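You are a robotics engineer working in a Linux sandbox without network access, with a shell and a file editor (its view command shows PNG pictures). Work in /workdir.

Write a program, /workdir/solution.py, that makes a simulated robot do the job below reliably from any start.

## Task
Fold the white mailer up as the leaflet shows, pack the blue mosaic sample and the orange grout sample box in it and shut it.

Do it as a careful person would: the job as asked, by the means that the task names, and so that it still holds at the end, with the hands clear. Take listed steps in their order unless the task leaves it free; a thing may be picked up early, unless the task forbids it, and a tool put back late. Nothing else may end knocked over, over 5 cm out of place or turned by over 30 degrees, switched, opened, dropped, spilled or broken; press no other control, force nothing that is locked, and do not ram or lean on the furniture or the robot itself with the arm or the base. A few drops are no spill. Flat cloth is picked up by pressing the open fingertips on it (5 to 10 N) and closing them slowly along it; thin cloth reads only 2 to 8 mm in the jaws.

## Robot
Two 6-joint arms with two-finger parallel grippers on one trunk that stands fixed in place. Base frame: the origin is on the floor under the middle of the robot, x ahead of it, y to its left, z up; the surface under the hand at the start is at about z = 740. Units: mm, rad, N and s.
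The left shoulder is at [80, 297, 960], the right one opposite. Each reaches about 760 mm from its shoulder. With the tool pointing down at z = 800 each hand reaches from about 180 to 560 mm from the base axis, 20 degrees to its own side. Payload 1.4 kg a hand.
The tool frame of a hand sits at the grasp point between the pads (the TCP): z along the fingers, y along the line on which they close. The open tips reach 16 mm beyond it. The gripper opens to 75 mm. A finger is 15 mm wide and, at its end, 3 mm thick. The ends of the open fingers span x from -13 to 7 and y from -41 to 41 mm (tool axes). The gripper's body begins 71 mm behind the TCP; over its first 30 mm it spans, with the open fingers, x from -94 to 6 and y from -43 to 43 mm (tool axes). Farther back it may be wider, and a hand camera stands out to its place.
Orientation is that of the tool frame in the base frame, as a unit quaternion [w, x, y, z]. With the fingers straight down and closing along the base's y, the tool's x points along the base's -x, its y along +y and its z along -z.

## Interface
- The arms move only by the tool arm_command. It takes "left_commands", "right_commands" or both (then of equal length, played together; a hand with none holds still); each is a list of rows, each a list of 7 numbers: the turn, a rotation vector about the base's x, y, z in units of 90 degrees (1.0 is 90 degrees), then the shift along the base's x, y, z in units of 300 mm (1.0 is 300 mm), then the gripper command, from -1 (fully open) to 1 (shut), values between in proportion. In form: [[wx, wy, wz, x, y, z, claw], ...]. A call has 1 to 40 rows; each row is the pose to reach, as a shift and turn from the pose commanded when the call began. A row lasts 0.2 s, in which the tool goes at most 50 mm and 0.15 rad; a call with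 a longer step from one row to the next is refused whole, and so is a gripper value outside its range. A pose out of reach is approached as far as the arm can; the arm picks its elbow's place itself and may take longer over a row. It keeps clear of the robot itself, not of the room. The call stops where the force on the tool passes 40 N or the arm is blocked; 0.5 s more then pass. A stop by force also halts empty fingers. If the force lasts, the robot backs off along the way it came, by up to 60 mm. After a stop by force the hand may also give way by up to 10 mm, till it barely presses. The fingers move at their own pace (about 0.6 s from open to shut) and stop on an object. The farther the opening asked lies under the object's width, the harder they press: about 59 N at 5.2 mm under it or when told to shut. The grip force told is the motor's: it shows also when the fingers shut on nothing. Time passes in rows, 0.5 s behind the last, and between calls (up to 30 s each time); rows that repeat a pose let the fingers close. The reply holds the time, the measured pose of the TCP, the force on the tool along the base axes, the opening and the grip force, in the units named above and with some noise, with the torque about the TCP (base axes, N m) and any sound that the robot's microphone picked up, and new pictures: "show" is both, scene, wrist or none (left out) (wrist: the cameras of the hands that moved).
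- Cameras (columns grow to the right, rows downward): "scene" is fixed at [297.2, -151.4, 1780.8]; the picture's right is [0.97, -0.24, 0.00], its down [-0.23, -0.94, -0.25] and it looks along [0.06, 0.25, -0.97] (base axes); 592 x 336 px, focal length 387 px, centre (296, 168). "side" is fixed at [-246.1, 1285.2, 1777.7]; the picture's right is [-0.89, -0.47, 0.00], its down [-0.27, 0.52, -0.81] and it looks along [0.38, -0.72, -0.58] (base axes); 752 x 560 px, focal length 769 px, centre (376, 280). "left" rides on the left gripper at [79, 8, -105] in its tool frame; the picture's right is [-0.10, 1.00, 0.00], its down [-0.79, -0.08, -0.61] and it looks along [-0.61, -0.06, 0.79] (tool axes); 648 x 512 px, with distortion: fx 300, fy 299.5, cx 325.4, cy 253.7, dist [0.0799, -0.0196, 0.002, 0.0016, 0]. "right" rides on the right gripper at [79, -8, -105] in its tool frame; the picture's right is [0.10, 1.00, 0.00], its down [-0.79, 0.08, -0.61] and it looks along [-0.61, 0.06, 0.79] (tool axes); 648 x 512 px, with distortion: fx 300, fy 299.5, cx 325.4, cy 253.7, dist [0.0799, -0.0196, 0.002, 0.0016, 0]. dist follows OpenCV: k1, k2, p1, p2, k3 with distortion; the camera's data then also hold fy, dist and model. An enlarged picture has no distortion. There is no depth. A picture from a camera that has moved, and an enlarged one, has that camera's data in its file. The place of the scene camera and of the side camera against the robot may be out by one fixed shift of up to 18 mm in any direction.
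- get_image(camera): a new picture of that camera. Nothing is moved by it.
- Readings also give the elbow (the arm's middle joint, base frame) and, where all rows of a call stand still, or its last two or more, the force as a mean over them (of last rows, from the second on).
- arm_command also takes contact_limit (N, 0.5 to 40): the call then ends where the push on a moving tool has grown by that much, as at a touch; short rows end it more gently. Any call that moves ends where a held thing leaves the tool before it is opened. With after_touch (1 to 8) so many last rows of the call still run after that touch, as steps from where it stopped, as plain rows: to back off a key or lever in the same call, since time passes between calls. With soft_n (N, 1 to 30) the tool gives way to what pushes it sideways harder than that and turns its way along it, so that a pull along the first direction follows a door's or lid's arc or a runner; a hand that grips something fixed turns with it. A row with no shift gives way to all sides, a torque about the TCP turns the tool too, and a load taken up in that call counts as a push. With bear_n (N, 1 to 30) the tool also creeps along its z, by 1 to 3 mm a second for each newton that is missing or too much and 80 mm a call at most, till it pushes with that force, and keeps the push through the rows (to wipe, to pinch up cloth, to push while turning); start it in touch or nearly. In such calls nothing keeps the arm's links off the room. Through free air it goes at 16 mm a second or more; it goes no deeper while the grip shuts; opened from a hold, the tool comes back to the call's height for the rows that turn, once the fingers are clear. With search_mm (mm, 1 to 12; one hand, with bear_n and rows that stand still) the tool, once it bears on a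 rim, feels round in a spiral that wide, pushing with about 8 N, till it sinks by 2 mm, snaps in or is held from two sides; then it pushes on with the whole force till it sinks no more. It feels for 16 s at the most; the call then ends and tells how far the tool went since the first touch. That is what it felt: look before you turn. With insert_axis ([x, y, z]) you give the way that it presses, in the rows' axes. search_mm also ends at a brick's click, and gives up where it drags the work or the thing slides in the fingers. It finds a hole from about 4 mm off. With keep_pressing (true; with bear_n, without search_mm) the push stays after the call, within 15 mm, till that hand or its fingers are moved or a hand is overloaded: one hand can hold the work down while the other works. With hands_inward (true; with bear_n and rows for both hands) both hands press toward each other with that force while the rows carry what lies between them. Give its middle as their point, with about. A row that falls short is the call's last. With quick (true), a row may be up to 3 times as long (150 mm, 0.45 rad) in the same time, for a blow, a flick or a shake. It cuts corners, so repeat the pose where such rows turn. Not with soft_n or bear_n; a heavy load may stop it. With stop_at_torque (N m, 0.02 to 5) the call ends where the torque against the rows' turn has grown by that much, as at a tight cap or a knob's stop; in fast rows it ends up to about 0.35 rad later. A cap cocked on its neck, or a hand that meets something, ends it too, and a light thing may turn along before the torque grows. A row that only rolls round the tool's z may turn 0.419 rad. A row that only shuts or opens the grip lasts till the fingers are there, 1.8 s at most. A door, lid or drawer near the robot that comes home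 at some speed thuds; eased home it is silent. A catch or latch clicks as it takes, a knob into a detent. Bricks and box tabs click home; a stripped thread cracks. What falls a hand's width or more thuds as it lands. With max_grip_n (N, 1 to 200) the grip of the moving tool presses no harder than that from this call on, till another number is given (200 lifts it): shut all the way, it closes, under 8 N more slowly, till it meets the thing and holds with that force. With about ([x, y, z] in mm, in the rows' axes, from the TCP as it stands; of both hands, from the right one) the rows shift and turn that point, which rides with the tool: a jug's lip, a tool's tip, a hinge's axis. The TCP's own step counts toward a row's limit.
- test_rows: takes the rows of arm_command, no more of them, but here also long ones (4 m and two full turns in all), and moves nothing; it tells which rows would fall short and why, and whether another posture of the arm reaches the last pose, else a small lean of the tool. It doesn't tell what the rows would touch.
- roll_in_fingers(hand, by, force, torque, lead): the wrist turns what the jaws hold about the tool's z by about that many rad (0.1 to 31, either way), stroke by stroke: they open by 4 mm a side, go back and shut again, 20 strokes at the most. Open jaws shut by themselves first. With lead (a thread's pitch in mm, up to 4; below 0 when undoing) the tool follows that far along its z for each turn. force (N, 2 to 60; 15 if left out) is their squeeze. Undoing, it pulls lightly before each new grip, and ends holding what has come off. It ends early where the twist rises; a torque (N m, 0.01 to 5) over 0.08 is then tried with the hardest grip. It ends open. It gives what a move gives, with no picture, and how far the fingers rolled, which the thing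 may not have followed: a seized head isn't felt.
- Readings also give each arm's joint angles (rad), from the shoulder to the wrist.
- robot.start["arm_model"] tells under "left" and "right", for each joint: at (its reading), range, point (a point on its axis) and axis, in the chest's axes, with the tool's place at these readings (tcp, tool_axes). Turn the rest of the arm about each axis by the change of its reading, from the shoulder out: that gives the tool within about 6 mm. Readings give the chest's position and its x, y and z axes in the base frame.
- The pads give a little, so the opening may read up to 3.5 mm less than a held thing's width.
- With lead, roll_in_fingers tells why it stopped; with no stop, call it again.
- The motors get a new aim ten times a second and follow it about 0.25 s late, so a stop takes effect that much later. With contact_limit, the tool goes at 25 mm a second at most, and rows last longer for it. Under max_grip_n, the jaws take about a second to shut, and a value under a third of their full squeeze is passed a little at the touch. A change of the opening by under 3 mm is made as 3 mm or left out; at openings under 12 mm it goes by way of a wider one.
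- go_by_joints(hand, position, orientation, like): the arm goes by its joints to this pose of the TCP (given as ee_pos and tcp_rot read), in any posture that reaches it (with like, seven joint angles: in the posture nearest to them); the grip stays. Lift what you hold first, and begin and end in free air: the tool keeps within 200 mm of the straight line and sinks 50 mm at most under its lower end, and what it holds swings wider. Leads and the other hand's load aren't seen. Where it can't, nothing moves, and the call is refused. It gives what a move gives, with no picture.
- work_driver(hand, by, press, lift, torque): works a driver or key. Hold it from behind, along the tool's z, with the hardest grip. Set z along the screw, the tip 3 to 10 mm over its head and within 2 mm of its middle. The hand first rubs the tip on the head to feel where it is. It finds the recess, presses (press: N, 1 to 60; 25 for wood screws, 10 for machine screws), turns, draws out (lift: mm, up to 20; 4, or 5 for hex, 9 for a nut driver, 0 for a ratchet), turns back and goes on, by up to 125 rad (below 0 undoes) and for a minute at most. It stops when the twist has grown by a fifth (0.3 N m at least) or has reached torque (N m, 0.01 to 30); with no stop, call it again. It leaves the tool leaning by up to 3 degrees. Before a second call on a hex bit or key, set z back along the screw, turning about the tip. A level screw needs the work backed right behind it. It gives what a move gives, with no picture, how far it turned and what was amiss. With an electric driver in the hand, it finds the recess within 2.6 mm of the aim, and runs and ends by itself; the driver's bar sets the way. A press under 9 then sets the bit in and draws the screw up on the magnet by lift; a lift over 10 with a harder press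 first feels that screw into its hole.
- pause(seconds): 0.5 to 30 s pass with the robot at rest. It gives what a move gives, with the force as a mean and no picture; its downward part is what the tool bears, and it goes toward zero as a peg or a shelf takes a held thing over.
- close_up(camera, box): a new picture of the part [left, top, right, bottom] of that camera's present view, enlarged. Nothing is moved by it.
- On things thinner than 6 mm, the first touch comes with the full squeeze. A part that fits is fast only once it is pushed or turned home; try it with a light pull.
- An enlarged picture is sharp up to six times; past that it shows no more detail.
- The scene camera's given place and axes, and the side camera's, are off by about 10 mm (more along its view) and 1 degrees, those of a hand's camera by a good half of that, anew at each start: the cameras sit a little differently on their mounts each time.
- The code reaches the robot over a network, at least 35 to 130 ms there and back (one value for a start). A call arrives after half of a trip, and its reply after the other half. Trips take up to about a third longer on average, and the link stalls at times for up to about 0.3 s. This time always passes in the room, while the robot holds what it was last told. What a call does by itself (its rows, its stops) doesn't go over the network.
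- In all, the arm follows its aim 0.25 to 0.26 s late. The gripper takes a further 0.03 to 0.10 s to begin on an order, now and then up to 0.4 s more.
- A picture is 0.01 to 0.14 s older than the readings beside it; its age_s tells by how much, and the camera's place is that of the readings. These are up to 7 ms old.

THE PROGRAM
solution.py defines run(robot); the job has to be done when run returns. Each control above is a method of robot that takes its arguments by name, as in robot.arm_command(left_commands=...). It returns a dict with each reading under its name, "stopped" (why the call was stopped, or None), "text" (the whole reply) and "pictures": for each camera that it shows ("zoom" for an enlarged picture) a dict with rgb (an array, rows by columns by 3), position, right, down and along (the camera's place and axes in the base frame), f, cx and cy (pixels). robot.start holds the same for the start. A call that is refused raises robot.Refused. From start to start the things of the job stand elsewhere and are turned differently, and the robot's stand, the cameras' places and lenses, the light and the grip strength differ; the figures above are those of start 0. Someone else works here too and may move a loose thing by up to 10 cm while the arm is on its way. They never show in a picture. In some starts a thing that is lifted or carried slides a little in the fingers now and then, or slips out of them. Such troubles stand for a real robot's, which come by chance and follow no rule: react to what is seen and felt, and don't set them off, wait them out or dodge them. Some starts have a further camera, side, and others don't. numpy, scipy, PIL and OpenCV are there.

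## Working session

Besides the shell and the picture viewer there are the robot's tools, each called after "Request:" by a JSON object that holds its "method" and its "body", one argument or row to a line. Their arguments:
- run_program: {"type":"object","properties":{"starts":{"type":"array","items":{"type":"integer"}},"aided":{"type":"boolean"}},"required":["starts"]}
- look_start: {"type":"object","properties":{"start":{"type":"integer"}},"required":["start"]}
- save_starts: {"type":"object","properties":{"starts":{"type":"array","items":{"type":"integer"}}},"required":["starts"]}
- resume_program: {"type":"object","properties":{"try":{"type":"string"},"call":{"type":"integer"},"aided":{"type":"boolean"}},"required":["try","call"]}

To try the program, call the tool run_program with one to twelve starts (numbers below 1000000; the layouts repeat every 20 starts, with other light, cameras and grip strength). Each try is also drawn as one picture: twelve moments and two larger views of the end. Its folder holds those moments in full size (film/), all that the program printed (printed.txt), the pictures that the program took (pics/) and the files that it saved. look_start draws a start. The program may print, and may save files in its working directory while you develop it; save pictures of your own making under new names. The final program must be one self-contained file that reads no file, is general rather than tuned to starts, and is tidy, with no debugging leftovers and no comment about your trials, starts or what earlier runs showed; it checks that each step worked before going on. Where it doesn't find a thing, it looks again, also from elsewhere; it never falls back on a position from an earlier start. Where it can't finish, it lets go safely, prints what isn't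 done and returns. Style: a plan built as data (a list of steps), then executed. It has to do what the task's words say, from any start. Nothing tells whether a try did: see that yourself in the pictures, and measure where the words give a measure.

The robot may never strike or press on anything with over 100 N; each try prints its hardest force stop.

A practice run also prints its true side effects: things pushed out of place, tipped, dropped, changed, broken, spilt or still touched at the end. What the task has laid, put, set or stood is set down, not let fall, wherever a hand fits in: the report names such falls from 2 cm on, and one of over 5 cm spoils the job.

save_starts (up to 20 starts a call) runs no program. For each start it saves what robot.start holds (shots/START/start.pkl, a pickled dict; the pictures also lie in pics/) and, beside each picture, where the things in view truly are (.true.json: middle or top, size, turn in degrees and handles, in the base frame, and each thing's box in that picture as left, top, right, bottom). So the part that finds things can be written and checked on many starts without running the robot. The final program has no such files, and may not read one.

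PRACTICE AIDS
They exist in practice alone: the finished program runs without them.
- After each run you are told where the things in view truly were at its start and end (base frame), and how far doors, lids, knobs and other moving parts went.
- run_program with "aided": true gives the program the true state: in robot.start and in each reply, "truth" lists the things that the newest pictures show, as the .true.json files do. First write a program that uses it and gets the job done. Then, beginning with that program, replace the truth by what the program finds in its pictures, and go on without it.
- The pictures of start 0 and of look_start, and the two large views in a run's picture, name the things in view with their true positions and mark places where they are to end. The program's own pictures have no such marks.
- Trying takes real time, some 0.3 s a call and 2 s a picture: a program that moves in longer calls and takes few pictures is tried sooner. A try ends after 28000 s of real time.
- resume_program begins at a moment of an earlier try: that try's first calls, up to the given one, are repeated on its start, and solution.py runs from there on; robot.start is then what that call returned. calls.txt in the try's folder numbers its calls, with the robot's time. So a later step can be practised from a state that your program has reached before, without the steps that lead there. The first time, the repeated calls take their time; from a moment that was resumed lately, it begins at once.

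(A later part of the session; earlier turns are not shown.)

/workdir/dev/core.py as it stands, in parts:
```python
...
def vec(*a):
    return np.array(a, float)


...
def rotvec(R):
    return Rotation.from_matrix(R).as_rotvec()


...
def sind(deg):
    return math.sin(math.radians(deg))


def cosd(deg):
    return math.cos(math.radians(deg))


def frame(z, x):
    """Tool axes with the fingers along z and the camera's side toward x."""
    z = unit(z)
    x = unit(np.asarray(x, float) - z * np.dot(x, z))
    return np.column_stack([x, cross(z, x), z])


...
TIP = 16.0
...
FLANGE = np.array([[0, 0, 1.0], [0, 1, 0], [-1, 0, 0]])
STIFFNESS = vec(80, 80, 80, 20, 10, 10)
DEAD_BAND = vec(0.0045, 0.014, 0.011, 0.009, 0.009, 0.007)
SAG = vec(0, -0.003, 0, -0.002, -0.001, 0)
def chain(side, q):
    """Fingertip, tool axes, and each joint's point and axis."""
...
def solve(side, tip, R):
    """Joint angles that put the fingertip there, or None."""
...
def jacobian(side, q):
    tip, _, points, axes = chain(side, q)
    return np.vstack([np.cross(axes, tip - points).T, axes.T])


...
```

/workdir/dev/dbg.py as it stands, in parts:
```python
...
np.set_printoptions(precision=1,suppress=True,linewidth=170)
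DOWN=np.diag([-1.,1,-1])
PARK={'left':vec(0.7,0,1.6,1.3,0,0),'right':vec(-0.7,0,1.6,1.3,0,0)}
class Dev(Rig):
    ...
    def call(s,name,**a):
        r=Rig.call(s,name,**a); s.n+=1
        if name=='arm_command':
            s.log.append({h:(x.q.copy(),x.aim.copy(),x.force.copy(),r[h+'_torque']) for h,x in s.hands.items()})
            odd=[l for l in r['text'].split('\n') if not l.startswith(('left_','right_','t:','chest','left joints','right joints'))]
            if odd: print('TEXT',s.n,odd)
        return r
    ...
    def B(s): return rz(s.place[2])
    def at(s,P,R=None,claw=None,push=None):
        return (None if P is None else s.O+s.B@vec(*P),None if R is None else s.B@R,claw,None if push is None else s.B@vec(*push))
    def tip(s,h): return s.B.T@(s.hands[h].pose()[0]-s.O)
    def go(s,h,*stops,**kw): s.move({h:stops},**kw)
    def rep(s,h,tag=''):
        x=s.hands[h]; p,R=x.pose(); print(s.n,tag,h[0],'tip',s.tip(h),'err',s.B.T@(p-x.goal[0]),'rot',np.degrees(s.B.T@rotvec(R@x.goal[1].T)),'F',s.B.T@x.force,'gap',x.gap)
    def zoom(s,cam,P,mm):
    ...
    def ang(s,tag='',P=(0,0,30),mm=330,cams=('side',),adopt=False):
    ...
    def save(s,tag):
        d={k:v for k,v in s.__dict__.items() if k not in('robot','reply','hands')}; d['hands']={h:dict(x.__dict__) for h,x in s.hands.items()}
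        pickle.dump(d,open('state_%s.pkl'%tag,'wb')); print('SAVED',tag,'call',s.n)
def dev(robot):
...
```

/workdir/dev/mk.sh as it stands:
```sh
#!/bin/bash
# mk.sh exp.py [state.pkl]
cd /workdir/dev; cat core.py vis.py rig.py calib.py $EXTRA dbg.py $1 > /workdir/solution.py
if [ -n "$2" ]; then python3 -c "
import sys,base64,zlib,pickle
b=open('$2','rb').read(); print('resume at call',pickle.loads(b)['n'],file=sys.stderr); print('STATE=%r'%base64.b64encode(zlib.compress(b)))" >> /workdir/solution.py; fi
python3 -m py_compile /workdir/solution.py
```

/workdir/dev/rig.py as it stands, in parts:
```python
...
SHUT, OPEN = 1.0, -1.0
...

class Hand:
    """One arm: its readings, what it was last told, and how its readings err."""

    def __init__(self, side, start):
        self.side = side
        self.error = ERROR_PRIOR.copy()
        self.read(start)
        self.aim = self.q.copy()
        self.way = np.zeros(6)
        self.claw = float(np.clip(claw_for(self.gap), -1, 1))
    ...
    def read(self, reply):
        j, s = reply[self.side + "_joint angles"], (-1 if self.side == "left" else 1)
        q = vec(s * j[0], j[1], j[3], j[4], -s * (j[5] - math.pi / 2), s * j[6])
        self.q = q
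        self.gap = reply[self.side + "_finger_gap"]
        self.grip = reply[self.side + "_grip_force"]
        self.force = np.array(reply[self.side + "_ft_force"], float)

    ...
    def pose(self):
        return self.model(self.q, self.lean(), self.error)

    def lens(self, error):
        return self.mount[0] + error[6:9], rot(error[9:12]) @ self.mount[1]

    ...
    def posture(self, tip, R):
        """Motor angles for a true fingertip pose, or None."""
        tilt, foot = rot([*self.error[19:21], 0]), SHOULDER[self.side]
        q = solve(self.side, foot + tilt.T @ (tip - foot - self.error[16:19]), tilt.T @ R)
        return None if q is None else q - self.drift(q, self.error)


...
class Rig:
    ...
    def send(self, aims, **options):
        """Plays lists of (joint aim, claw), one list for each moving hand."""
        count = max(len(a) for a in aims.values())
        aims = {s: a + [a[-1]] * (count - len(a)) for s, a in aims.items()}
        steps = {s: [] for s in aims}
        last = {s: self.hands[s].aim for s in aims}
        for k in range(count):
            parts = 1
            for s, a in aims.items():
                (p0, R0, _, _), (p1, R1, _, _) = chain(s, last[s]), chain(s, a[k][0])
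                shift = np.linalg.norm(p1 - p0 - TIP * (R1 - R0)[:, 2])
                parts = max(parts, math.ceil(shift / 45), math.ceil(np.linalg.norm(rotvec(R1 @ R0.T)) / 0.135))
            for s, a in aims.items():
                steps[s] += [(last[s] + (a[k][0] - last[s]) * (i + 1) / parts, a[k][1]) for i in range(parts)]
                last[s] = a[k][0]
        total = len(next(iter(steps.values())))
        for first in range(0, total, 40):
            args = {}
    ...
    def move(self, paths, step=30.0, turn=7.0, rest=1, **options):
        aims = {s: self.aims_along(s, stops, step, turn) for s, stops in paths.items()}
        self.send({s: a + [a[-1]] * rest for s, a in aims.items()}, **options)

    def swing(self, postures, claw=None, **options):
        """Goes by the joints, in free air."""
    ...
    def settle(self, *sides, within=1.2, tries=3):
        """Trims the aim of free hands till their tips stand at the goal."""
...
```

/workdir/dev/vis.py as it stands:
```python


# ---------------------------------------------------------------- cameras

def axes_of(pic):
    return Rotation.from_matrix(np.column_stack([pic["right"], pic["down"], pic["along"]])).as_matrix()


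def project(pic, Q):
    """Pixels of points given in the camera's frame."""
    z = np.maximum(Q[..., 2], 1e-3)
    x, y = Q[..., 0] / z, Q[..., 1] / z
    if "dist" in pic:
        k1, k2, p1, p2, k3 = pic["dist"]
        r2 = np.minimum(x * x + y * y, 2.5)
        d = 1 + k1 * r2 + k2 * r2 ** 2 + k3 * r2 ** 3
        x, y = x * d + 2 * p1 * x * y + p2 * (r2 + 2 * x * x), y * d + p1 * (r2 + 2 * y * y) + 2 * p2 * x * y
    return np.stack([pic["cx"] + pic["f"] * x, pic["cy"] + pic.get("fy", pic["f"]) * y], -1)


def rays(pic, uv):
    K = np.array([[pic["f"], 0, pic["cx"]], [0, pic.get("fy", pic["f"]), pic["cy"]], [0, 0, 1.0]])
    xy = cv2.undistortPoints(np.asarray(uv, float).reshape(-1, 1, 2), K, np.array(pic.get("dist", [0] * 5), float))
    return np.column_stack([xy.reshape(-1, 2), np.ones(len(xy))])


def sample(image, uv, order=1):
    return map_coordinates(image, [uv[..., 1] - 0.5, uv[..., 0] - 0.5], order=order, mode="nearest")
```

```bash
cd /workdir; cat $(ls -d runs/* | tail -1)/printed.txt | head -60
```

```text
left 0.8146209095838313 [ -0.5  -4.7  -4.2  15.  -12.6 -25.2] [ 1.1 -4.1 12.4] [393.1 141.9  -1.3]
Traceback (most recent call last):
  File "solution.py", line 528, in run
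    g=dev(robot)
  File "solution.py", line 521, in dev
    g.swing({h:q},OPEN,show='wrist'); sh=shot_of(x,g.reply['pictures'][h],g.place)
    ~~~~~~~^^^^^^^^^^^^^^^^^^^^^^^^^
  File "solution.py", line 313, in swing
    self.send(aims, **options)
    ~~~~~~~~~^^^^^^^^^^^^^^^^^
  File "solution.py", line 268, in send
    reply = self.call("arm_command", **args)
  File "solution.py", line 463, in call
    r=Rig.call(s,name,**a); s.n+=1
  File "solution.py", line 234, in call
    self.reply = getattr(self.robot, name)(**args)
                 ~~~~~~~~~~~~~~~~~~~~~~~~~^^^^^^^^
Refused: row 1 steps farther than a row can; nothing moved
```

```bash
cd /workdir/dev; python3 - <<'E'
s=open('rig.py').read()
a=s.index("            parts = 1\n"); b=s.index("            for s, a in aims.items():\n                steps[s] +=")
s=s[:a]+"            parts = max(rows_between(s, last[s], a[k][0]) for s, a in aims.items())\n"+s[b:]
s=s.replace('''class Hand:
''','''def rows_between(side, q0, q1):
    """How many rows a straight way in the joints needs."""
    fastest = 0
    poses = [chain(side, q0 + (q1 - q0) * t)[:2] for t in np.linspace(0, 1, 9 if np.abs(q1 - q0).max() > 0.1 else 2)]
    for (p0, R0), (p1, R1) in zip(poses, poses[1:]):
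        shift = np.linalg.norm(p1 - p0 - TIP * (R1 - R0)[:, 2])
        fastest = max(fastest, shift / 44, np.linalg.norm(rotvec(R1 @ R0.T)) / 0.135)
    return max(1, math.ceil(fastest * (len(poses) - 1)))


class Hand:
''')
open('rig.py','w').write(s)
s=open('dbg.py').read()
s=s.replace("DOWN=np.diag","""import builtins
def print(*a,**k):
    with open('out.txt','a') as f: builtins.print(*a,file=f)
DOWN=np.diag""",1)
open('dbg.py','w').write(s)
E
cat > last.sh <<'E'
#!/bin/bash
ls -d /workdir/runs/* | sort | tail -1
E
chmod +x last.sh; ./mk.sh e4.py
```

```text
(no output)
```

Request:
{"method": "run_program", "body": {
  "starts": [3],
  "aided": true
}}

```text
start 3: the program crashed; ended at 100 s after 40 calls; force stops 1, the hardest at 43 N; side effects: sample mailer is still touched; picture: runs/007_start3/film.png
truly, at the start (base frame, mm): white mailer middle [397.0, 145.0, 741.0], turned -91.0 degrees; blue mosaic sample middle [439.0, -185.0, 760.0], turned -83.0 degrees; white mailer inside top [401.0, 145.0, 743.0], turned -91.0 degrees; orange grout sample box middle [528.0, -176.0, 761.0], turned -88.0 degrees; white mailer front wall middle [302.0, 147.0, 741.0], turned to 0.0 degrees (shut 90.0, open 0.0); white mailer left front ear middle [305.0, 275.0, 741.0], turned to -0.0 degrees (shut 90.0, open 0.0); white mailer left outer wall middle [400.0, 280.0, 741.0], turned to 0.0 degrees (shut 90.0, open 0.0); white mailer left wall top middle [400.0, 314.0, 741.0], turned to 0.0 degrees (shut 90.0, open 0.0); white mailer back wall middle [493.0, 143.0, 741.0], turned to -0.0 degrees (shut 90.0, open 0.0); white mailer left back ear middle [494.0, 271.0, 741.0], turned to 0.0 degrees (shut 90.0, open 0.0); white mailer right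 front ear middle [300.0, 18.0, 741.0], turned to -0.0 degrees (shut 90.0, open 0.0); white mailer left inner wall middle [401.0, 349.0, 741.0], turned to 0.0 degrees (shut 90.0, open 0.0); white mailer right outer wall middle [394.0, 10.0, 741.0], turned to 0.0 degrees (shut 90.0, open 0.0); blue work shorts middle [514.0, -368.0, 772.0], its own corners (two of the hem, then the upper outer ends) [[554.0, -320.0, 741.0], [444.0, -340.0, 741.0], [427.0, -317.0, 766.0], [557.0, -277.0, 745.0]], the middle of its top edge [429.0, -360.0, 785.0], 20% lying open; white mailer right wall top middle [393.0, -25.0, 741.0], turned to 0.0 degrees (shut 90.0, open 0.0); white mailer right back ear middle [489.0, 14.0, 741.0], turned to 0.0 degrees (shut 90.0, open 0.0)
truly, at the end (base frame, mm): white mailer middle [398.0, 146.0, 741.0], turned -91.0 degrees; blue mosaic sample middle [439.0, -185.0, 760.0], turned -83.0 degrees; white mailer inside top [402.0, 146.0, 743.0], turned -91.0 degrees; orange grout sample box middle [528.0, -176.0, 761.0], turned -88.0 degrees; white mailer right outer wall middle [395.0, 11.0, 742.0], turned to 0.0 degrees (shut 90.0, open 0.0); white mailer front wall middle [303.0, 148.0, 742.0], turned to 0.0 degrees (shut 90.0, open 0.0); white mailer left front ear middle [306.0, 276.0, 742.0], turned to 0.0 degrees (shut 90.0, open 0.0); white mailer right wall top middle [394.0, -24.0, 742.0], turned to -0.0 degrees (shut 90.0, open 0.0); white mailer right front ear middle [301.0, 19.0, 742.0], turned to 0.0 degrees (shut 90.0, open 0.0); white mailer right back ear middle [489.0, 15.0, 742.0], turned to 0.0 degrees (shut 90.0, open 0.0); white mailer back wall middle [493.0, 144.0, 741.0], turned to -0.0 degrees (shut 90.0, open 0.0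); white mailer right inner wall middle [394.0, -58.0, 742.0], turned to -0.0 degrees (shut 90.0, open 0.0); white mailer left outer wall middle [401.0, 281.0, 742.0], turned to 0.0 degrees (shut 90.0, open 0.0); white mailer left wall top middle [401.0, 316.0, 742.0], turned to 0.0 degrees (shut 90.0, open 0.0); white mailer left inner wall middle [402.0, 350.0, 742.0], turned to 0.0 degrees (shut 90.0, open 0.0); white mailer right lid wing middle [586.0, 26.0, 742.0], turned to 0.0 degrees (shut 90.0, open 0.0)
truly, parts that move: white mailer front wall turns from 90 (shut) to 0 (open) degrees: 0 at the start, 0 to 0 on the way, 0 at the end; white mailer left front ear turns from 90 (shut) to 0 (open) degrees: -0 at the start, -0 to -0 on the way, 0 at the end; white mailer left outer wall turns from 90 (shut) to 0 (open) degrees: 0 at the start, 0 to 0 on the way, 0 at the end; white mailer left wall top turns from 90 (shut) to 0 (open) degrees: 0 at the start, 0 to 0 on the way, 0 at the end; white mailer back wall turns from 90 (shut) to 0 (open) degrees: -0 at the start, -0 to -0 on the way, -0 at the end; white mailer left back ear turns from 90 (shut) to 0 (open) degrees: 0 at the start, 0 to 0 on the way, 0 at the end; white mailer right front ear turns from 90 (shut) to 0 (open) degrees: -0 at the start, -0 to -0 on the way, 0 at the end; white mailer left inner wall turns from 90 (shut) to 0 (open) degrees: 0 at the start, 0 to 0 on the way, 0 at the end
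Traceback (most recent call last):
  File "solution.py", line 548, in run
    g.go('left',g.at([-134,55,0],push=F),step=4,rest=3); g.rep('left',str(F))
    ~~~~^^^^^^^^^^^^^^^^^^^^^^^^^^^^^^^^^^^^^^^^^^^^^^^
  File "solution.py", line 485, in go
    def go(s,h,*stops,**kw): s.move({h:stops},**kw)
                             ~~~~~~^^^^^^^^^^^^^^^^
  File "solution.py", line 309, in move
    self.send({s: a + [a[-1]] * rest for s, a in aims.items()}, **options)
    ~~~~~~~~~^^^^^^^^^^^^^^^^^^^^^^^^^^^^^^^^^^^^^^^^^^^^^^^^^^^^^^^^^^^^^
  File "solution.py", line 283, in send
    raise Trouble("the arm was stopped: " + str(reply["stopped"] or reply["text"]))
<run_path>.Trouble: the arm was stopped: stopped in row 4 (left hand): the force on the tool passed its limit at 43 N (the readings are from after the stop); the commanded pose is now the measured one
```

```bash
cd /workdir; cat $(dev/last.sh)/out.txt | head -80
```

```text
left 0.9143452281700533 [ -0.5  -3.4  -3.4  13.  -12.5 -24.3] [ 1.1 -4.  12.3] [393.  141.9  -1.4]
right 0.8752816404177299 [ 38.3 -11.   -0.8 -38.9 -68.8  49.8] [-7.2 -0.4  1.7] [397.9 149.9  -0. ]
20 start box (array([0., 0., 0.]), 741.0, 0) 
SAVED cal call 20
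22  l tip [-136.3   55.6   12.4] err [-2.3  0.6 -2.6] rot [0.  0.3 0.1] F [-0.6 -1.2  2.9] gap 0.0
22  r tip [  0.5 -61.4  16. ] err [ 0.5 -1.4  1. ] rot [ 0.1 -0.2 -0.4] F [-1.  -0.6  0.3] gap 0.0
25 settled l tip [-133.2   55.    14.5] err [ 0.8  0.  -0.5] rot [-0.  -0.2 -0.1] F [-0.4  0.4 -2.4] gap 0.0
25 settled r tip [ -0.2 -60.1  14. ] err [-0.2 -0.1 -1. ] rot [-0.   0.  -0.4] F [ 2.6  1.7 -0.6] gap 0.0
26 [0, 0, -2] r tip [ -3.4 -61.2   6.1] err [-3.4 -1.2  3.1] rot [-0.2  0.2  0.2] F [-3.6 -3.4  6. ] gap 0.0
27 [0, 0, -5] r tip [ -2.2 -61.9   6.1] err [-2.2 -1.9  3.1] rot [-0.3  0.3 -0. ] F [-4.9 -3.9  9. ] gap 0.0
28 [0, 0, -10] r tip [ -4.3 -61.7   4.9] err [-4.3 -1.7  1.9] rot [-0.6  0.3  0.1] F [-3.9 -5.1 13.4] gap 0.0
29 [0, 0, -20] r tip [ -2.6 -64.8   2.7] err [-2.6 -4.8 -0.3] rot [-1.   0.3 -0.3] F [-3.2 -3.  24.9] gap 0.0
30 [6, 0, -20] r tip [ -1.2 -64.5   3.4] err [-1.2 -4.5  0.4] rot [-1.  -0.  -0.4] F [-9.4 -4.1 23.5] gap 0.0
31 [-6, 0, -20] r tip [ -7.  -65.3   1.4] err [-7.  -5.3 -1.6] rot [-1.3  0.8  0.2] F [ 0.7 -5.9 27.4] gap 0.0
32 [0, 6, -20] r tip [ -4.  -62.3   3.8] err [-4.  -2.3  0.8] rot [-0.6  0.6  0. ] F [-5.1 -8.6 23.9] gap 0.0
33 [0, -6, -20] r tip [ -3.2 -67.7   0.9] err [-3.2 -7.7 -2.1] rot [-1.6  0.7 -0.4] F [-6.4  0.7 25.4] gap 0.0
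34 [0, 0, -20] r tip [ -2.7 -63.8   3.3] err [-2.7 -3.8  0.3] rot [-0.9  0.4 -0.3] F [-3.9 -5.4 25.5] gap 0.0
35 [0, 0, -12] r tip [ -2.2 -62.7   4.9] err [-2.2 -2.7  1.9] rot [-0.6  0.4 -0.2] F [-4.7 -5.  16.8] gap 0.0
36 [0, 0, -2] l tip [-138.1   58.1    3.2] err [-4.1  3.1  3.2] rot [0.3 0.5 0.3] F [-7.5  1.9 27.3] gap 0.0
37 [0, 0, -5] l tip [-139.1   58.6    2. ] err [-5.1  3.6  2. ] rot [0.5 1.  0.3] F [-8.9  3.6 28.2] gap 0.0
38 [0, 0, -10] l tip [-139.8   59.2    1.5] err [-5.8  4.2  1.5] rot [0.9 1.  0.2] F [-7.3  2.6 27.4] gap 0.0
39 [0, 0, -20] l tip [-141.9   58.2    0.4] err [-7.9  3.2  0.4] rot [0.7 1.5 0.1] F [-8.6  1.1 37.9] gap 0.0
TEXT 40 ['stops so far: 1, the hardest at 43 N', 'stopped in row 4 (left hand): the force on the tool passed its limit at 43 N (the readings are from after the stop); the commanded pose is now the measured one']
```

```bash
cd /workdir/dev; cat >> dbg.py <<'E'
def run(robot):
    g=dev(robot)
    try: exp(g)
    except Exception as e:
        import traceback; print(traceback.format_exc()[-700:])
    pickle.dump(g.log,open('log.pkl','wb'))
E
cat > e4.py <<'E'
def exp(g):
    RL=frame([0.25,-0.3,-1],[0,1,0])
    def jr(h):
        x=g.hands[h]; J=jacobian(h,x.q); J[:3]/=1000; tau=-J.T@np.r_[x.force,g.reply[h+'_torque']]
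        print('      e',(x.aim-x.q)*1e3,'tau',np.array2string(tau,precision=2),'T',g.reply[h+'_torque'])
    g.swing({'left':g.hands['left'].posture(*g.at([-140,55,100],RL)[:2])},SHUT)
    g.move({'left':[g.at([-134,55,15],RL)]}); g.settle('left'); g.rep('left'); jr('left')
    for z in (10,6,3,1,0,-2):
        g.go('left',g.at([-134,55,z]),step=4,rest=3); g.rep('left',z); jr('left')
    g.call('pause',seconds=2);  g.rep('left',z); jr('left')
    g.go('left',g.at([-134,55,50]))
    g.go('left',g.at([30,55,50]));g.go('left',g.at([30,55,3]),step=5,rest=3); g.rep('left'); jr('left')
    for F in ([0,0,-2],[0,0,-5],[0,0,-10],[5,0,-10],[-5,0,-10],[0,5,-10],[0,-5,-10],[0,0,-2]):
        g.go('left',g.at(None,push=F),step=4,rest=3); g.rep('left',str(F)); jr('left')
E
./mk.sh e4.py ../runs/007_start3/state_cal.pkl; tail -5 ../runs/007_start3/calls.txt; sed -n 19,21p ../runs/007_start3/calls.txt
```

```text
36 93.7 s arm_command
37 95.0 s arm_command
38 96.6 s arm_command
39 98.4 s arm_command
40 99.6 s arm_command
19 65.8 s arm_command
20 65.9 s close_up
21 70.7 s arm_commandresume at call 20
```

Request:
{"method": "resume_program", "body": {
  "try": "007_start3",
  "call": 20,
  "aided": true
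}}

```text
start 3: the program ran to its end; ended at 105 s after 23 calls; force stops 0; side effects: sample mailer is still touched; picture: runs/008_start3/film.png
truly, at the start (base frame, mm): white mailer middle [397.0, 145.0, 741.0], turned -91.0 degrees; blue mosaic sample middle [439.0, -185.0, 760.0], turned -83.0 degrees; white mailer inside top [401.0, 145.0, 743.0], turned -91.0 degrees; orange grout sample box middle [528.0, -176.0, 761.0], turned -88.0 degrees; white mailer front wall middle [302.0, 147.0, 741.0], turned to 0.0 degrees (shut 90.0, open 0.0); white mailer left front ear middle [305.0, 275.0, 741.0], turned to -0.0 degrees (shut 90.0, open 0.0); white mailer left outer wall middle [400.0, 280.0, 741.0], turned to 0.0 degrees (shut 90.0, open 0.0); white mailer left wall top middle [400.0, 314.0, 741.0], turned to 0.0 degrees (shut 90.0, open 0.0); white mailer back wall middle [493.0, 143.0, 741.0], turned to -0.0 degrees (shut 90.0, open 0.0); white mailer left back ear middle [494.0, 271.0, 741.0], turned to 0.0 degrees (shut 90.0, open 0.0); white mailer right front ear middle [300.0, 18.0, 741.0], turned to -0.0 degrees (shut 90.0, open 0.0); white mailer left inner wall middle [401.0, 349.0, 741.0], turned to 0.0 degrees (shut 90.0, open 0.0); white mailer right outer wall middle [394.0, 10.0, 741.0], turned to 0.0 degrees (shut 90.0, open 0.0); blue work shorts middle [514.0, -368.0, 772.0], its own corners (two of the hem, then the upper outer ends) [[554.0, -320.0, 741.0], [444.0, -340.0, 741.0], [427.0, -317.0, 766.0], [557.0, -277.0, 745.0]], the middle of its top edge [429.0, -360.0, 785.0], 20% lying open; white mailer right wall top middle [393.0, -25.0, 741.0], turned to 0.0 degrees (shut 90.0, open 0.0); white mailer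 right back ear middle [489.0, 14.0, 741.0], turned to 0.0 degrees (shut 90.0, open 0.0)
truly, at the end (base frame, mm): white mailer middle [397.0, 145.0, 741.0], turned -91.0 degrees; blue mosaic sample middle [439.0, -185.0, 760.0], turned -83.0 degrees; white mailer inside top [401.0, 145.0, 743.0], turned -91.0 degrees; orange grout sample box middle [528.0, -176.0, 761.0], turned -88.0 degrees; white mailer left outer wall middle [400.0, 280.0, 742.0], turned to 0.0 degrees (shut 90.0, open 0.0); white mailer back wall middle [493.0, 143.0, 742.0], turned to 0.0 degrees (shut 90.0, open 0.0); white mailer left back ear middle [494.0, 271.0, 742.0], turned to 0.0 degrees (shut 90.0, open 0.0); white mailer left wall top middle [401.0, 314.0, 742.0], turned to -0.0 degrees (shut 90.0, open 0.0); white mailer front wall middle [302.0, 147.0, 742.0], turned to 0.0 degrees (shut 90.0, open 0.0); white mailer left front ear middle [306.0, 275.0, 742.0], turned to 0.0 degrees (shut 90.0, open 0.0); white mailer left inner wall middle [402.0, 349.0, 742.0], turned to -0.0 degrees (shut 90.0, open 0.0); white mailer left lid wing middle [590.0, 256.0, 742.0], turned to 0.0 degrees (shut 90.0, open 0.0); white mailer lid middle [587.0, 141.0, 742.0], turned to -0.0 degrees (shut 90.0, open 0.0); white mailer right outer wall middle [394.0, 10.0, 742.0], turned to 0.0 degrees (shut 90.0, open 0.0); white mailer right back ear middle [489.0, 14.0, 742.0], turned to 0.0 degrees (shut 90.0, open 0.0); white mailer right front ear middle [300.0, 18.0, 742.0], turned to 0.0 degrees (shut 90.0, open 0.0)
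truly, parts that move: white mailer front wall turns from 90 (shut) to 0 (open) degrees: 0 at the start, 0 to 0 on the way, 0 at the end; white mailer left front ear turns from 90 (shut) to 0 (open) degrees: -0 at the start, -0 to -0 on the way, 0 at the end; white mailer left outer wall turns from 90 (shut) to 0 (open) degrees: 0 at the start, 0 to 0 on the way, 0 at the end; white mailer left wall top turns from 90 (shut) to 0 (open) degrees: 0 at the start, 0 to 0 on the way, -0 at the end; white mailer back wall turns from 90 (shut) to 0 (open) degrees: -0 at the start, -0 to -0 on the way, 0 at the end; white mailer left back ear turns from 90 (shut) to 0 (open) degrees: 0 at the start, 0 to 0 on the way, 0 at the end; white mailer right front ear turns from 90 (shut) to 0 (open) degrees: -0 at the start, -0 to -0 on the way, 0 at the end; white mailer left inner wall turns from 90 (shut) to 0 (open) degrees: 0 at the start, 0 to 0 on the way, -0 at the end
```

```bash
cd /workdir; cat $(dev/last.sh)/out.txt | head -80
```

```text
25  l tip [-137.    56.9   12.3] err [-3.   1.9 -2.7] rot [0.2 0.8 0.2] F [-0.1 -0.1  1.1] gap 0.0
      e [ 5.5 -2.5  6.8 14.9 -7.4  8.7] tau [ 0.01  0.21  0.19  0.06 -0.01  0.01] T [0.02, 0.0, 0.02]
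26 10 l tip [-135.3   56.5    8.1] err [-1.3  1.5 -1.9] rot [ 0.7  0.1 -0.1] F [ 0.6 -0.2  0.9] gap 0.0
      e [-0.7  1.9  8.6 -6.3 -0.9  6.1] tau [-0.03  0.32  0.47  0.23 -0.06 -0.04] T [0.02, -0.02, 0.01]
27 6 l tip [-136.5   55.9    4. ] err [-2.5  0.9 -2. ] rot [ 0.2  0.3 -0.2] F [-1.6 -0.4  5.7] gap 0.0
      e [ 6.2  4.7  4.4 -3.7 -9.3 -2.3] tau [ 0.25  0.85  0.39  0.05  0.1  -0.01] T [0.06, 0.04, -0.01]
28 3 l tip [-135.9   55.8    4. ] err [-1.9  0.8  1. ] rot [-0.   0.4  0.6] F [-5.7  2.3 11.1] gap 0.0
      e [  1.8  22.4 -12.2 -24.6   1.1   2.3] tau [ 0.16  0.92 -0.96 -0.77 -0.04  0.06] T [0.04, 0.03, -0.06]
29 1 l tip [-136.2   56.7    3.7] err [-2.2  1.7  2.7] rot [0.1 0.5 0.6] F [-7.6  2.9 18.9] gap 0.0
      e [ -2.9  34.7  -4.  -42.   -3.8  15.3] tau [ 0.11  2.02 -0.58 -0.79 -0.11  0.18] T [0.07, 0.1, 0.06]
30 0 l tip [-136.3   55.8    3.7] err [-2.3  0.8  3.7] rot [0.1 0.3 0.4] F [-6.8  1.4 26.3] gap 0.0
      e [ -1.7  41.5   8.4 -44.6  -1.   17.2] tau [ 0.38  3.72  1.31 -0.01 -0.01  0.05] T [0.11, 0.23, 0.02]
31 -2 l tip [-137.2   56.5    2.2] err [-3.2  1.5  4.2] rot [0.2 0.3 0.4] F [-11.2   1.4  33.7] gap 0.0
      e [  7.9  48.    7.7 -49.  -14.2  17.2] tau [ 0.75  4.35  0.68 -0.46  0.19  0.18] T [0.17, 0.21, 0.07]
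32 -2 l tip [-138.    57.     1.9] err [-4.   2.   3.9] rot [0.2 0.4 0.4] F [-10.8   1.7  34.4] gap 0.0
      e [  7.9  48.    5.7 -49.  -14.2  17.2] tau [ 0.7   4.53  0.89 -0.35  0.09  0.11] T [0.17, 0.18, 0.02]
35  l tip [29.5 55.6  6.7] err [-0.5  0.6  3.7] rot [ 0.2 -0.2  0. ] F [-1.4 -0.1  5.2] gap 0.0
      e [ -3.6  25.4   6.8 -17.6   3.1   4.1] tau [0.18 1.56 0.59 0.   0.08 0.02] T [-0.01, 0.06, 0.0]
36 [0, 0, -2] l tip [29.6 56.2  6.3] err [-0.4  1.2  3.3] rot [ 0.3 -0.1  0.1] F [-4.   0.4  6.3] gap 0.0
      e [  4.4  32.5  -7.4 -12.2 -16.3  -1.8] tau [ 0.26  1.47 -0.25 -0.51  0.03  0.07] T [0.06, -0.04, 0.0]
37 [0, 0, -5] l tip [29.  55.5  5.6] err [-1.   0.5  2.6] rot [ 0.3 -0.   0. ] F [-4.4  1.5  8.6] gap 0.0
      e [ -1.9  44.2   1.4  -1.3 -17.8  -0.3] tau [-0.09  2.12 -0.05 -0.54 -0.1   0.08] T [0.01, 0.0, -0.01]
38 [0, 0, -10] l tip [28.9 56.   5.2] err [-1.1  1.   2.2] rot [0.  0.1 0.1] F [-4.4  1.2 15. ] gap 0.0
      e [  3.4  65.9  15.9  17.1 -15.2  -2.7] tau [-0.01  4.47  1.48 -0.05 -0.12  0.02] T [0.05, -0.02, 0.02]
39 [5, 0, -10] l tip [30.  57.4  5.7] err [-0.   2.4  2.7] rot [0.2 0.  0.2] F [-6.3  0.9 13.2] gap 0.0
      e [ -3.2  52.9  -7.8 -46.1  11.5  14.5] tau [ 0.3   3.37  0.22 -0.69  0.14  0.16] T [-0.04, 0.09, 0.01]
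40 [-5, 0, -10] l tip [26.5 55.5  4.1] err [-3.5  0.5  1.1] rot [-0.1  0.5  0.7] F [-0.8  2.  18.4] gap 0.0
      e [-10.1  78.9  43.4  79.2 -40.8 -25.9] tau [-0.61  6.38  3.7   1.01 -0.42 -0.22] T [0.02, -0.04, -0.04]
41 [0, 5, -10] l tip [29.1 57.8  4.9] err [-0.9  2.8  1.9] rot [0.3 0.3 1. ] F [-6.1 -4.4 16.3] gap 0.0
      e [24.5 67.8 26.8 31.8 70.9  6.4] tau [2.23 4.93 1.75 0.02 1.04 0.08] T [-0.05, 0.0, 0.0]
42 [0, -5, -10] l tip [28.4 53.9  5. ] err [-1.6 -1.1  2. ] rot [-0.3  0.4  0.3] F [-2.7  5.6 15.9] gap 0.0
      e [ -25.8   60.1   16.8   -2.6 -101.2    5.3] tau [-1.82  4.78  1.75  0.   -1.   -0.02] T [0.09, 0.07, 0.04]
43 [0, 0, -2] l tip [29.6 55.9  6. ] err [-0.4  0.9  3. ] rot [0.  0.1 0.3] F [-2.  -1.   8.4] gap 0.0
      e [  3.4  30.5   7.2 -15.2   6.1   7.6] tau [0.53 2.63 1.16 0.12 0.21 0.03] T [0.04, 0.07, 0.04]
```

```bash
cd /workdir/dev; python3 - <<'E'
s=open('rig.py').read()
s=s.replace("vec(80, 80, 80, 20, 10, 10)","vec(80, 80, 80, 10, 10, 10)")
s=s.replace('''    def lens(self''','''    def felt(self):
        """The force with which the fingertip pushes, as the joints' lag shows it."""
        A = jacobian(self.side, self.q)[:3].T / 1000 / (STIFFNESS * DEAD_BAND)[:, None]
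        return np.linalg.solve(A.T @ A + 0.01 * np.eye(3), A.T @ ((self.aim - self.q - SAG) / DEAD_BAND))

    def lens(self''')
s+='''
    def anchor(self, side):
        """Takes the place where the hand stands as its goal."""
        hand = self.hands[side]
        hand.goal, hand.way = hand.pose(), np.zeros(6)

    def touch(self, side, way, far, force=5.0, step=1.5):
        """Feels along way till the tip meets something; returns whether it did."""
        hand = self.hands[side]
        start, R = hand.goal
        for k in range(1, int(far / step) + 1):
            before = hand.pose()[0]
            self.move({side: [(start + way * step * k, R)]}, rest=0)
            if k > 1 and hand.felt() @ way > force and (hand.pose()[0] - before) @ way < 0.5 * step:
                self.anchor(side)
                return True
        return False
'''
open('rig.py','w').write(s)
s=open('core.py').read().replace("vec(80, 80, 80, 20, 10, 10)","vec(80, 80, 80, 10, 10, 10)"); open('core.py','w').write(s)
s=open('dbg.py').read().replace("'F',s.B.T@x.force,","'F',s.B.T@x.felt(),"); open('dbg.py','w').write(s)
E
cat > e4.py <<'E'
DN=vec(0,0,-1)
def exp(g):
    RR=frame([0.2,0.55,-1],[-0.3,-1,0])
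    RL=frame([0.25,-0.1,-1],[0,1,0])
    g.swing({'left':g.hands['left'].posture(*g.at([-140,55,100],RL)[:2]),'right':g.hands['right'].posture(*g.at([0,-70,100],RR)[:2])},SHUT)
    g.move({'left':[g.at([-136,55,9],RL)],'right':[g.at([0,-60,12],RR)]})
    g.settle('left','right')
    print(g.touch('right',DN,20,4)); g.rep('right'); g.go('right',g.at(None,push=[0,0,-14])); g.rep('right')
    print(g.touch('left',DN,20,4)); g.rep('left'); g.go('left',g.at(None,push=[0,0,-1])); g.rep('left')
    g.ang(); g.save('a'); z=g.tip('left')[2]
    for x,F in ((-132,[0,0,0]),(-129,[1,0,0]),(-129,[3,0,0]),(-129,[5,0,0])):
        g.go('left',g.at([x,55,z],push=F),step=4,rest=2); g.rep('left',str(F))
    g.call('get_image',camera='left'); x0=g.tip('left')[0]
    for a in [3,6,9,12,18,24,30]+list(range(40,150,10)):
        r=-64-x0 if a<30 else 58
        g.go('left',g.at([-64-r*cosd(a),55,z+r*sind(a)],push=[4*cosd(a),0,0] if a<30 else [0,0,0]),step=2); g.rep('left','arc%d'%a)
        if a in (6,12,30,60,90,140): g.ang()
    g.go('left',g.at([-100,55,120]))
    g.ang(); g.call('pause',seconds=10); g.ang()
E
./mk.sh e4.py ../runs/007_start3/state_cal.pkl
```

```text
resume at call 20
```

Request:
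{"method": "resume_program", "body": {
  "try": "007_start3",
  "call": 20,
  "aided": true
}}

```text
start 3: the program ran to its end; ended at 140 s after 54 calls; force stops 0; side effects: sample mailer is still touched; picture: runs/009_start3/film.png
truly, at the start (base frame, mm): white mailer middle [397.0, 145.0, 741.0], turned -91.0 degrees; blue mosaic sample middle [439.0, -185.0, 760.0], turned -83.0 degrees; white mailer inside top [401.0, 145.0, 743.0], turned -91.0 degrees; orange grout sample box middle [528.0, -176.0, 761.0], turned -88.0 degrees; white mailer front wall middle [302.0, 147.0, 741.0], turned to 0.0 degrees (shut 90.0, open 0.0); white mailer left front ear middle [305.0, 275.0, 741.0], turned to -0.0 degrees (shut 90.0, open 0.0); white mailer left outer wall middle [400.0, 280.0, 741.0], turned to 0.0 degrees (shut 90.0, open 0.0); white mailer left wall top middle [400.0, 314.0, 741.0], turned to 0.0 degrees (shut 90.0, open 0.0); white mailer back wall middle [493.0, 143.0, 741.0], turned to -0.0 degrees (shut 90.0, open 0.0); white mailer left back ear middle [494.0, 271.0, 741.0], turned to 0.0 degrees (shut 90.0, open 0.0); white mailer right front ear middle [300.0, 18.0, 741.0], turned to -0.0 degrees (shut 90.0, open 0.0); white mailer left inner wall middle [401.0, 349.0, 741.0], turned to 0.0 degrees (shut 90.0, open 0.0); white mailer right outer wall middle [394.0, 10.0, 741.0], turned to 0.0 degrees (shut 90.0, open 0.0); blue work shorts middle [514.0, -368.0, 772.0], its own corners (two of the hem, then the upper outer ends) [[554.0, -320.0, 741.0], [444.0, -340.0, 741.0], [427.0, -317.0, 766.0], [557.0, -277.0, 745.0]], the middle of its top edge [429.0, -360.0, 785.0], 20% lying open; white mailer right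 wall top middle [393.0, -25.0, 741.0], turned to 0.0 degrees (shut 90.0, open 0.0); white mailer right back ear middle [489.0, 14.0, 741.0], turned to 0.0 degrees (shut 90.0, open 0.0)
truly, at the end (base frame, mm): white mailer middle [399.0, 142.0, 741.0], turned -91.0 degrees; blue mosaic sample middle [439.0, -185.0, 760.0], turned -83.0 degrees; white mailer inside top [403.0, 142.0, 743.0], turned -91.0 degrees; orange grout sample box middle [528.0, -176.0, 761.0], turned -88.0 degrees; white mailer right outer wall middle [397.0, 7.0, 742.0], turned to 0.0 degrees (shut 90.0, open 0.0); white mailer right wall top middle [396.0, -27.0, 742.0], turned to -0.0 degrees (shut 90.0, open 0.0); white mailer right back ear middle [491.0, 12.0, 742.0], turned to 0.0 degrees (shut 90.0, open 0.0); white mailer right front ear middle [302.0, 16.0, 742.0], turned to 0.0 degrees (shut 90.0, open 0.0); white mailer back wall middle [495.0, 141.0, 742.0], turned to 0.0 degrees (shut 90.0, open 0.0); white mailer front wall middle [304.0, 144.0, 742.0], turned to 0.0 degrees (shut 90.0, open 0.0); white mailer right inner wall middle [395.0, -62.0, 742.0], turned to -0.0 degrees (shut 90.0, open 0.0); white mailer left front ear middle [308.0, 273.0, 742.0], turned to 0.0 degrees (shut 90.0, open 0.0); white mailer left outer wall middle [402.0, 277.0, 741.0], turned to -0.0 degrees (shut 90.0, open 0.0); white mailer right lid wing middle [588.0, 23.0, 742.0], turned to 0.0 degrees (shut 90.0, open 0.0); white mailer left wall top middle [403.0, 312.0, 741.0], turned to -0.0 degrees (shut 90.0, open 0.0); white mailer lid middle [589.0, 139.0, 742.0], turned to -0.0 degrees (shut 90.0, open 0.0)
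truly, parts that move: white mailer front wall turns from 90 (shut) to 0 (open) degrees: 0 at the start, 0 to 0 on the way, 0 at the end; white mailer left front ear turns from 90 (shut) to 0 (open) degrees: -0 at the start, -0 to -0 on the way, 0 at the end; white mailer left outer wall turns from 90 (shut) to 0 (open) degrees: 0 at the start, 0 to 0 on the way, -0 at the end; white mailer left wall top turns from 90 (shut) to 0 (open) degrees: 0 at the start, 0 to 0 on the way, -0 at the end; white mailer back wall turns from 90 (shut) to 0 (open) degrees: -0 at the start, -0 to -0 on the way, 0 at the end; white mailer left back ear turns from 90 (shut) to 0 (open) degrees: 0 at the start, 0 to 0 on the way, 0 at the end; white mailer right front ear turns from 90 (shut) to 0 (open) degrees: -0 at the start, -0 to -0 on the way, 0 at the end; white mailer left inner wall turns from 90 (shut) to 0 (open) degrees: 0 at the start, 0 to 0 on the way, -0 at the end
```

```bash
cd /workdir; cat $(dev/last.sh)/out.txt | head -80
```

```text
True
33  r tip [  0.9 -58.3   6.5] err [0. 0. 0.] rot [0. 0. 0.] F [ 1.2  1.9 -5. ] gap 0.0
34  r tip [  0.7 -60.9   4.8] err [-0.2 -2.6 -1.7] rot [-0.6  0.  -0.1] F [ -0.5  -0.2 -11.6] gap 0.0
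True
39  l tip [-136.9   55.3    2.8] err [0. 0. 0.] rot [0. 0. 0.] F [ 3.2  0.4 -6.5] gap 0.0
40  l tip [-137.5   55.5    2.8] err [-0.7  0.2  0. ] rot [0.  0.1 0.1] F [-1.  -0.6  1.5] gap 0.0
41  box (array([0., 0., 0.]), 741.0, 0) 
SAVED a call 41
42 [0, 0, 0] l tip [-136.9   55.5    2.8] err [-4.9  0.5 -0. ] rot [0.2 1.2 0. ] F [ 2.9  0.6 -7.6] gap 0.0
43 [1, 0, 0] l tip [-136.1   56.     3. ] err [-7.1  1.   0.1] rot [0.2 1.2 0.2] F [ 5.7  1.2 -9.8] gap 0.0
44 [3, 0, 0] l tip [-105.6   45.3   11.1] err [23.4 -9.7  8.2] rot [-1.5 -4.6  0.2] F [ 1.7  0.6 -2.2] gap 0.0
45 [5, 0, 0] l tip [-99.9  43.5  12.6] err [ 29.1 -11.5   9.7] rot [-1.8 -6.1  0.4] F [-0.3 -0.1  1. ] gap 0.0
47 arc3 l tip [-68.6  45.1  15.3] err [31.3 -9.9 10.6] rot [-1.6 -6.5 -0.1] F [-0.1  0.3 -1.3] gap 0.0
48 arc6 l tip [-70.2  45.3  19. ] err [29.6 -9.7 12.4] rot [-1.8 -6.5  0. ] F [-2.4 -0.3  3.9] gap 0.0
49  box (array([0., 0., 0.]), 741.0, 0) 
50 arc9 l tip [-75.   48.2  17.1] err [24.5 -6.8  8.6] rot [-1.2 -5.5  0.1] F [-0.9 -0.2  0.9] gap 0.0
51 arc12 l tip [-75.9  47.9  18.4] err [23.2 -7.1  8.1] rot [-1.3 -5.4  0.1] F [-1.7 -0.3  3. ] gap 0.0
52  box (array([0., 0., 0.]), 741.0, 0) 
53 arc18 l tip [-69.4  44.5  26. ] err [ 28.8 -10.5  12.1] rot [-1.8 -6.1  0.2] F [-1.1 -0.1  1.9] gap 0.0
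54 arc24 l tip [-69.   44.2  30.5] err [ 27.9 -10.8  13. ] rot [-2.  -6.1  0. ] F [-0.7  0.   1.4] gap 0.0
55 arc30 l tip [-115.5   57.5   32.8] err [-1.2  2.5  0.9] rot [ 0.5 -0.4  0.2] F [-1.  -0.1  1.8] gap 0.0
56  box (array([0., 0., 0.]), 741.0, 0) 
57 arc40 l tip [-107.    55.6   41.4] err [1.5 0.6 1.3] rot [-0.3 -0.1  0.4] F [-0.9 -0.3  2.4] gap 0.0
58 arc50 l tip [-99.9  55.   48.7] err [ 1.4 -0.   1.4] rot [-0.5 -0.3 -0. ] F [-1.3 -0.2  2.9] gap 0.0
59 arc60 l tip [-93.7  55.9  50.8] err [-0.7  0.9 -2.3] rot [-0.1  0.2 -0.1] F [-1.   0.1  1.3] gap 0.0
60  box (array([0., 0., 0.]), 741.0, 0) 
61 arc70 l tip [-84.5  54.9  55.9] err [-0.7 -0.1 -1.4] rot [-0.1  0.3  0.1] F [ 0.1  0.2 -1.2] gap 0.0
62 arc80 l tip [-75.1  56.2  58.3] err [-1.1  1.2 -1.7] rot [-0.2  0.2  0.3] F [-0.5  0.1  0.5] gap 0.0
63 arc90 l tip [-65.3  55.6  59. ] err [-1.3  0.6 -1.8] rot [0.1 0.2 0.1] F [-0.   0.1 -1.4] gap 0.0
64  box (array([0., 0., 0.]), 741.0, 0) 
65 arc100 l tip [-54.4  55.7  58.7] err [-0.4  0.7 -1.2] rot [0.2 0.1 0.1] F [ 0.   0.  -1.5] gap 0.0
66 arc110 l tip [-43.1  54.3  55.2] err [ 1.  -0.7 -2.1] rot [-0.1  0.3  0. ] F [ 0.6 -0.  -1.3] gap 0.0
67 arc120 l tip [-40.7  55.   54.8] err [-5.7  0.   1.7] rot [-0.1  1.  -0.8] F [ 2.7  0.2 -4.8] gap 0.0
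68 arc130 l tip [-36.8  52.6  53.9] err [-10.1  -2.4   6.7] rot [-0.8  1.4 -1.4] F [ 4.6  1.  -8.4] gap 0.0
69 arc140 l tip [-30.5  48.8  52.6] err [-10.9  -6.2  12.5] rot [-1.9  2.  -2.7] F [  6.4   1.6 -10.6] gap 0.0
70  box (array([ 2., -3.,  0.]), 741.0, 0) 
72  box (array([ 2., -3.,  0.]), 741.0, 0) 
74  box (array([ 2., -3.,  0.]), 741.0, 0) 
```

```bash
cd /workdir/dev; cat > e4.py <<'E'
DN=vec(0,0,-1)
def exp(g):
    RR=frame([-0.2,0.6,-1],[-0.3,-1,0])
    RL=frame([0.10,0,-1],[0,1,0])
    g.swing({'left':g.hands['left'].posture(*g.at([-140,75,100],RL)[:2]),'right':g.hands['right'].posture(*g.at([0,-90,100],RR)[:2])},SHUT)
    g.move({'left':[g.at([-133,75,9],RL)],'right':[g.at([0,-85,12],RR)]})
    g.settle('left','right')
    print(g.touch('right',DN,20,4)); g.rep('right'); g.go('right',g.at(None,push=[0,0,-14])); g.rep('right')
    print(g.touch('left',DN,20,4)); g.rep('left'); g.call('get_image',camera='left')
    g.ang(); g.save('a'); z=g.tip('left')[2]
    for F in ([2.5,0,-6],[2.5,0,-4],[2.5,0,-2],[2.5,0,-1],[3,0,0]):
        g.go('left',g.at(None,push=F),step=4,rest=2); g.rep('left',str(F))
    g.call('get_image',camera='left'); x0=g.tip('left')[0]
    if x0>-125: return
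    for a in [3,6,9,12,18,24,30]+list(range(40,130,10)):
        r=-64-x0 if a<30 else 58
        g.go('left',g.at([-64-r*cosd(a),75,z+r*sind(a)],push=[3*cosd(a),0,0] if a<30 else [0,0,0]),step=2); g.rep('left','arc%d'%a)
        if a in (6,12,30,60,90,120): g.ang()
    g.go('left',g.at([-130,75,100]))
    g.ang(); g.call('pause',seconds=10); g.ang()
E
./mk.sh e4.py ../runs/007_start3/state_cal.pkl
```

```text
resume at call 20
```

Request:
{"method": "resume_program", "body": {
  "try": "007_start3",
  "call": 20,
  "aided": true
}}

```text
start 3: the program ran to its end; ended at 137 s after 57 calls; force stops 0; side effects: sample mailer is still touched; picture: runs/010_start3/film.png
truly, at the start (base frame, mm): white mailer middle [397.0, 145.0, 741.0], turned -91.0 degrees; blue mosaic sample middle [439.0, -185.0, 760.0], turned -83.0 degrees; white mailer inside top [401.0, 145.0, 743.0], turned -91.0 degrees; orange grout sample box middle [528.0, -176.0, 761.0], turned -88.0 degrees; white mailer front wall middle [302.0, 147.0, 741.0], turned to 0.0 degrees (shut 90.0, open 0.0); white mailer left front ear middle [305.0, 275.0, 741.0], turned to -0.0 degrees (shut 90.0, open 0.0); white mailer left outer wall middle [400.0, 280.0, 741.0], turned to 0.0 degrees (shut 90.0, open 0.0); white mailer left wall top middle [400.0, 314.0, 741.0], turned to 0.0 degrees (shut 90.0, open 0.0); white mailer back wall middle [493.0, 143.0, 741.0], turned to -0.0 degrees (shut 90.0, open 0.0); white mailer left back ear middle [494.0, 271.0, 741.0], turned to 0.0 degrees (shut 90.0, open 0.0); white mailer right front ear middle [300.0, 18.0, 741.0], turned to -0.0 degrees (shut 90.0, open 0.0); white mailer left inner wall middle [401.0, 349.0, 741.0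], turned to 0.0 degrees (shut 90.0, open 0.0); white mailer right outer wall middle [394.0, 10.0, 741.0], turned to 0.0 degrees (shut 90.0, open 0.0); blue work shorts middle [514.0, -368.0, 772.0], its own corners (two of the hem, then the upper outer ends) [[554.0, -320.0, 741.0], [444.0, -340.0, 741.0], [427.0, -317.0, 766.0], [557.0, -277.0, 745.0]], the middle of its top edge [429.0, -360.0, 785.0], 20% lying open; white mailer right wall top middle [393.0, -25.0, 741.0], turned to 0.0 degrees (shut 90.0, open 0.0); white mailer right back ear middle [489.0, 14.0, 741.0], turned to 0.0 degrees (shut 90.0, open 0.0)
truly, at the end (base frame, mm): white mailer middle [397.0, 145.0, 741.0], turned -91.0 degrees; blue mosaic sample middle [439.0, -185.0, 760.0], turned -83.0 degrees; white mailer inside top [401.0, 145.0, 743.0], turned -91.0 degrees; orange grout sample box middle [528.0, -176.0, 761.0], turned -88.0 degrees; white mailer right outer wall middle [394.0, 10.0, 741.0], turned to 0.0 degrees (shut 90.0, open 0.0); white mailer right wall top middle [393.0, -25.0, 742.0], turned to -0.0 degrees (shut 90.0, open 0.0); white mailer right back ear middle [489.0, 14.0, 741.0], turned to 0.0 degrees (shut 90.0, open 0.0); white mailer right front ear middle [300.0, 19.0, 742.0], turned to 0.0 degrees (shut 90.0, open 0.0); white mailer right inner wall middle [393.0, -59.0, 742.0], turned to -0.0 degrees (shut 90.0, open 0.0); white mailer left front ear middle [306.0, 276.0, 742.0], turned to 0.0 degrees (shut 90.0, open 0.0); white mailer back wall middle [493.0, 143.0, 741.0], turned to 0.0 degrees (shut 90.0, open 0.0); white mailer front wall middle [302.0, 147.0, 742.0], turned to 0.6 degrees (shut 90.0, open 0.0); white mailer left outer wall middle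 [401.0, 280.0, 741.0], turned to -0.0 degrees (shut 90.0, open 0.0); white mailer right lid wing middle [585.0, 25.0, 741.0], turned to 0.0 degrees (shut 90.0, open 0.0); white mailer left wall top middle [402.0, 315.0, 741.0], turned to 0.0 degrees (shut 90.0, open 0.0); white mailer lid middle [587.0, 140.0, 741.0], turned to -0.0 degrees (shut 90.0, open 0.0)
truly, parts that move: white mailer front wall turns from 90 (shut) to 0 (open) degrees: 0 at the start, 0 to 0.6 on the way, 0.6 at the end; white mailer left front ear turns from 90 (shut) to 0 (open) degrees: -0 at the start, -0 to -0 on the way, 0 at the end; white mailer left outer wall turns from 90 (shut) to 0 (open) degrees: 0 at the start, 0 to 0 on the way, -0 at the end; white mailer left wall top turns from 90 (shut) to 0 (open) degrees: 0 at the start, 0 to 0 on the way, 0 at the end; white mailer back wall turns from 90 (shut) to 0 (open) degrees: -0 at the start, -0 to -0 on the way, 0 at the end; white mailer left back ear turns from 90 (shut) to 0 (open) degrees: 0 at the start, 0 to 0 on the way, -0 at the end; white mailer right front ear turns from 90 (shut) to 0 (open) degrees: -0 at the start, -0 to -0 on the way, 0 at the end; white mailer left inner wall turns from 90 (shut) to 0 (open) degrees: 0 at the start, 0 to 0 on the way, -0 at the end
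```

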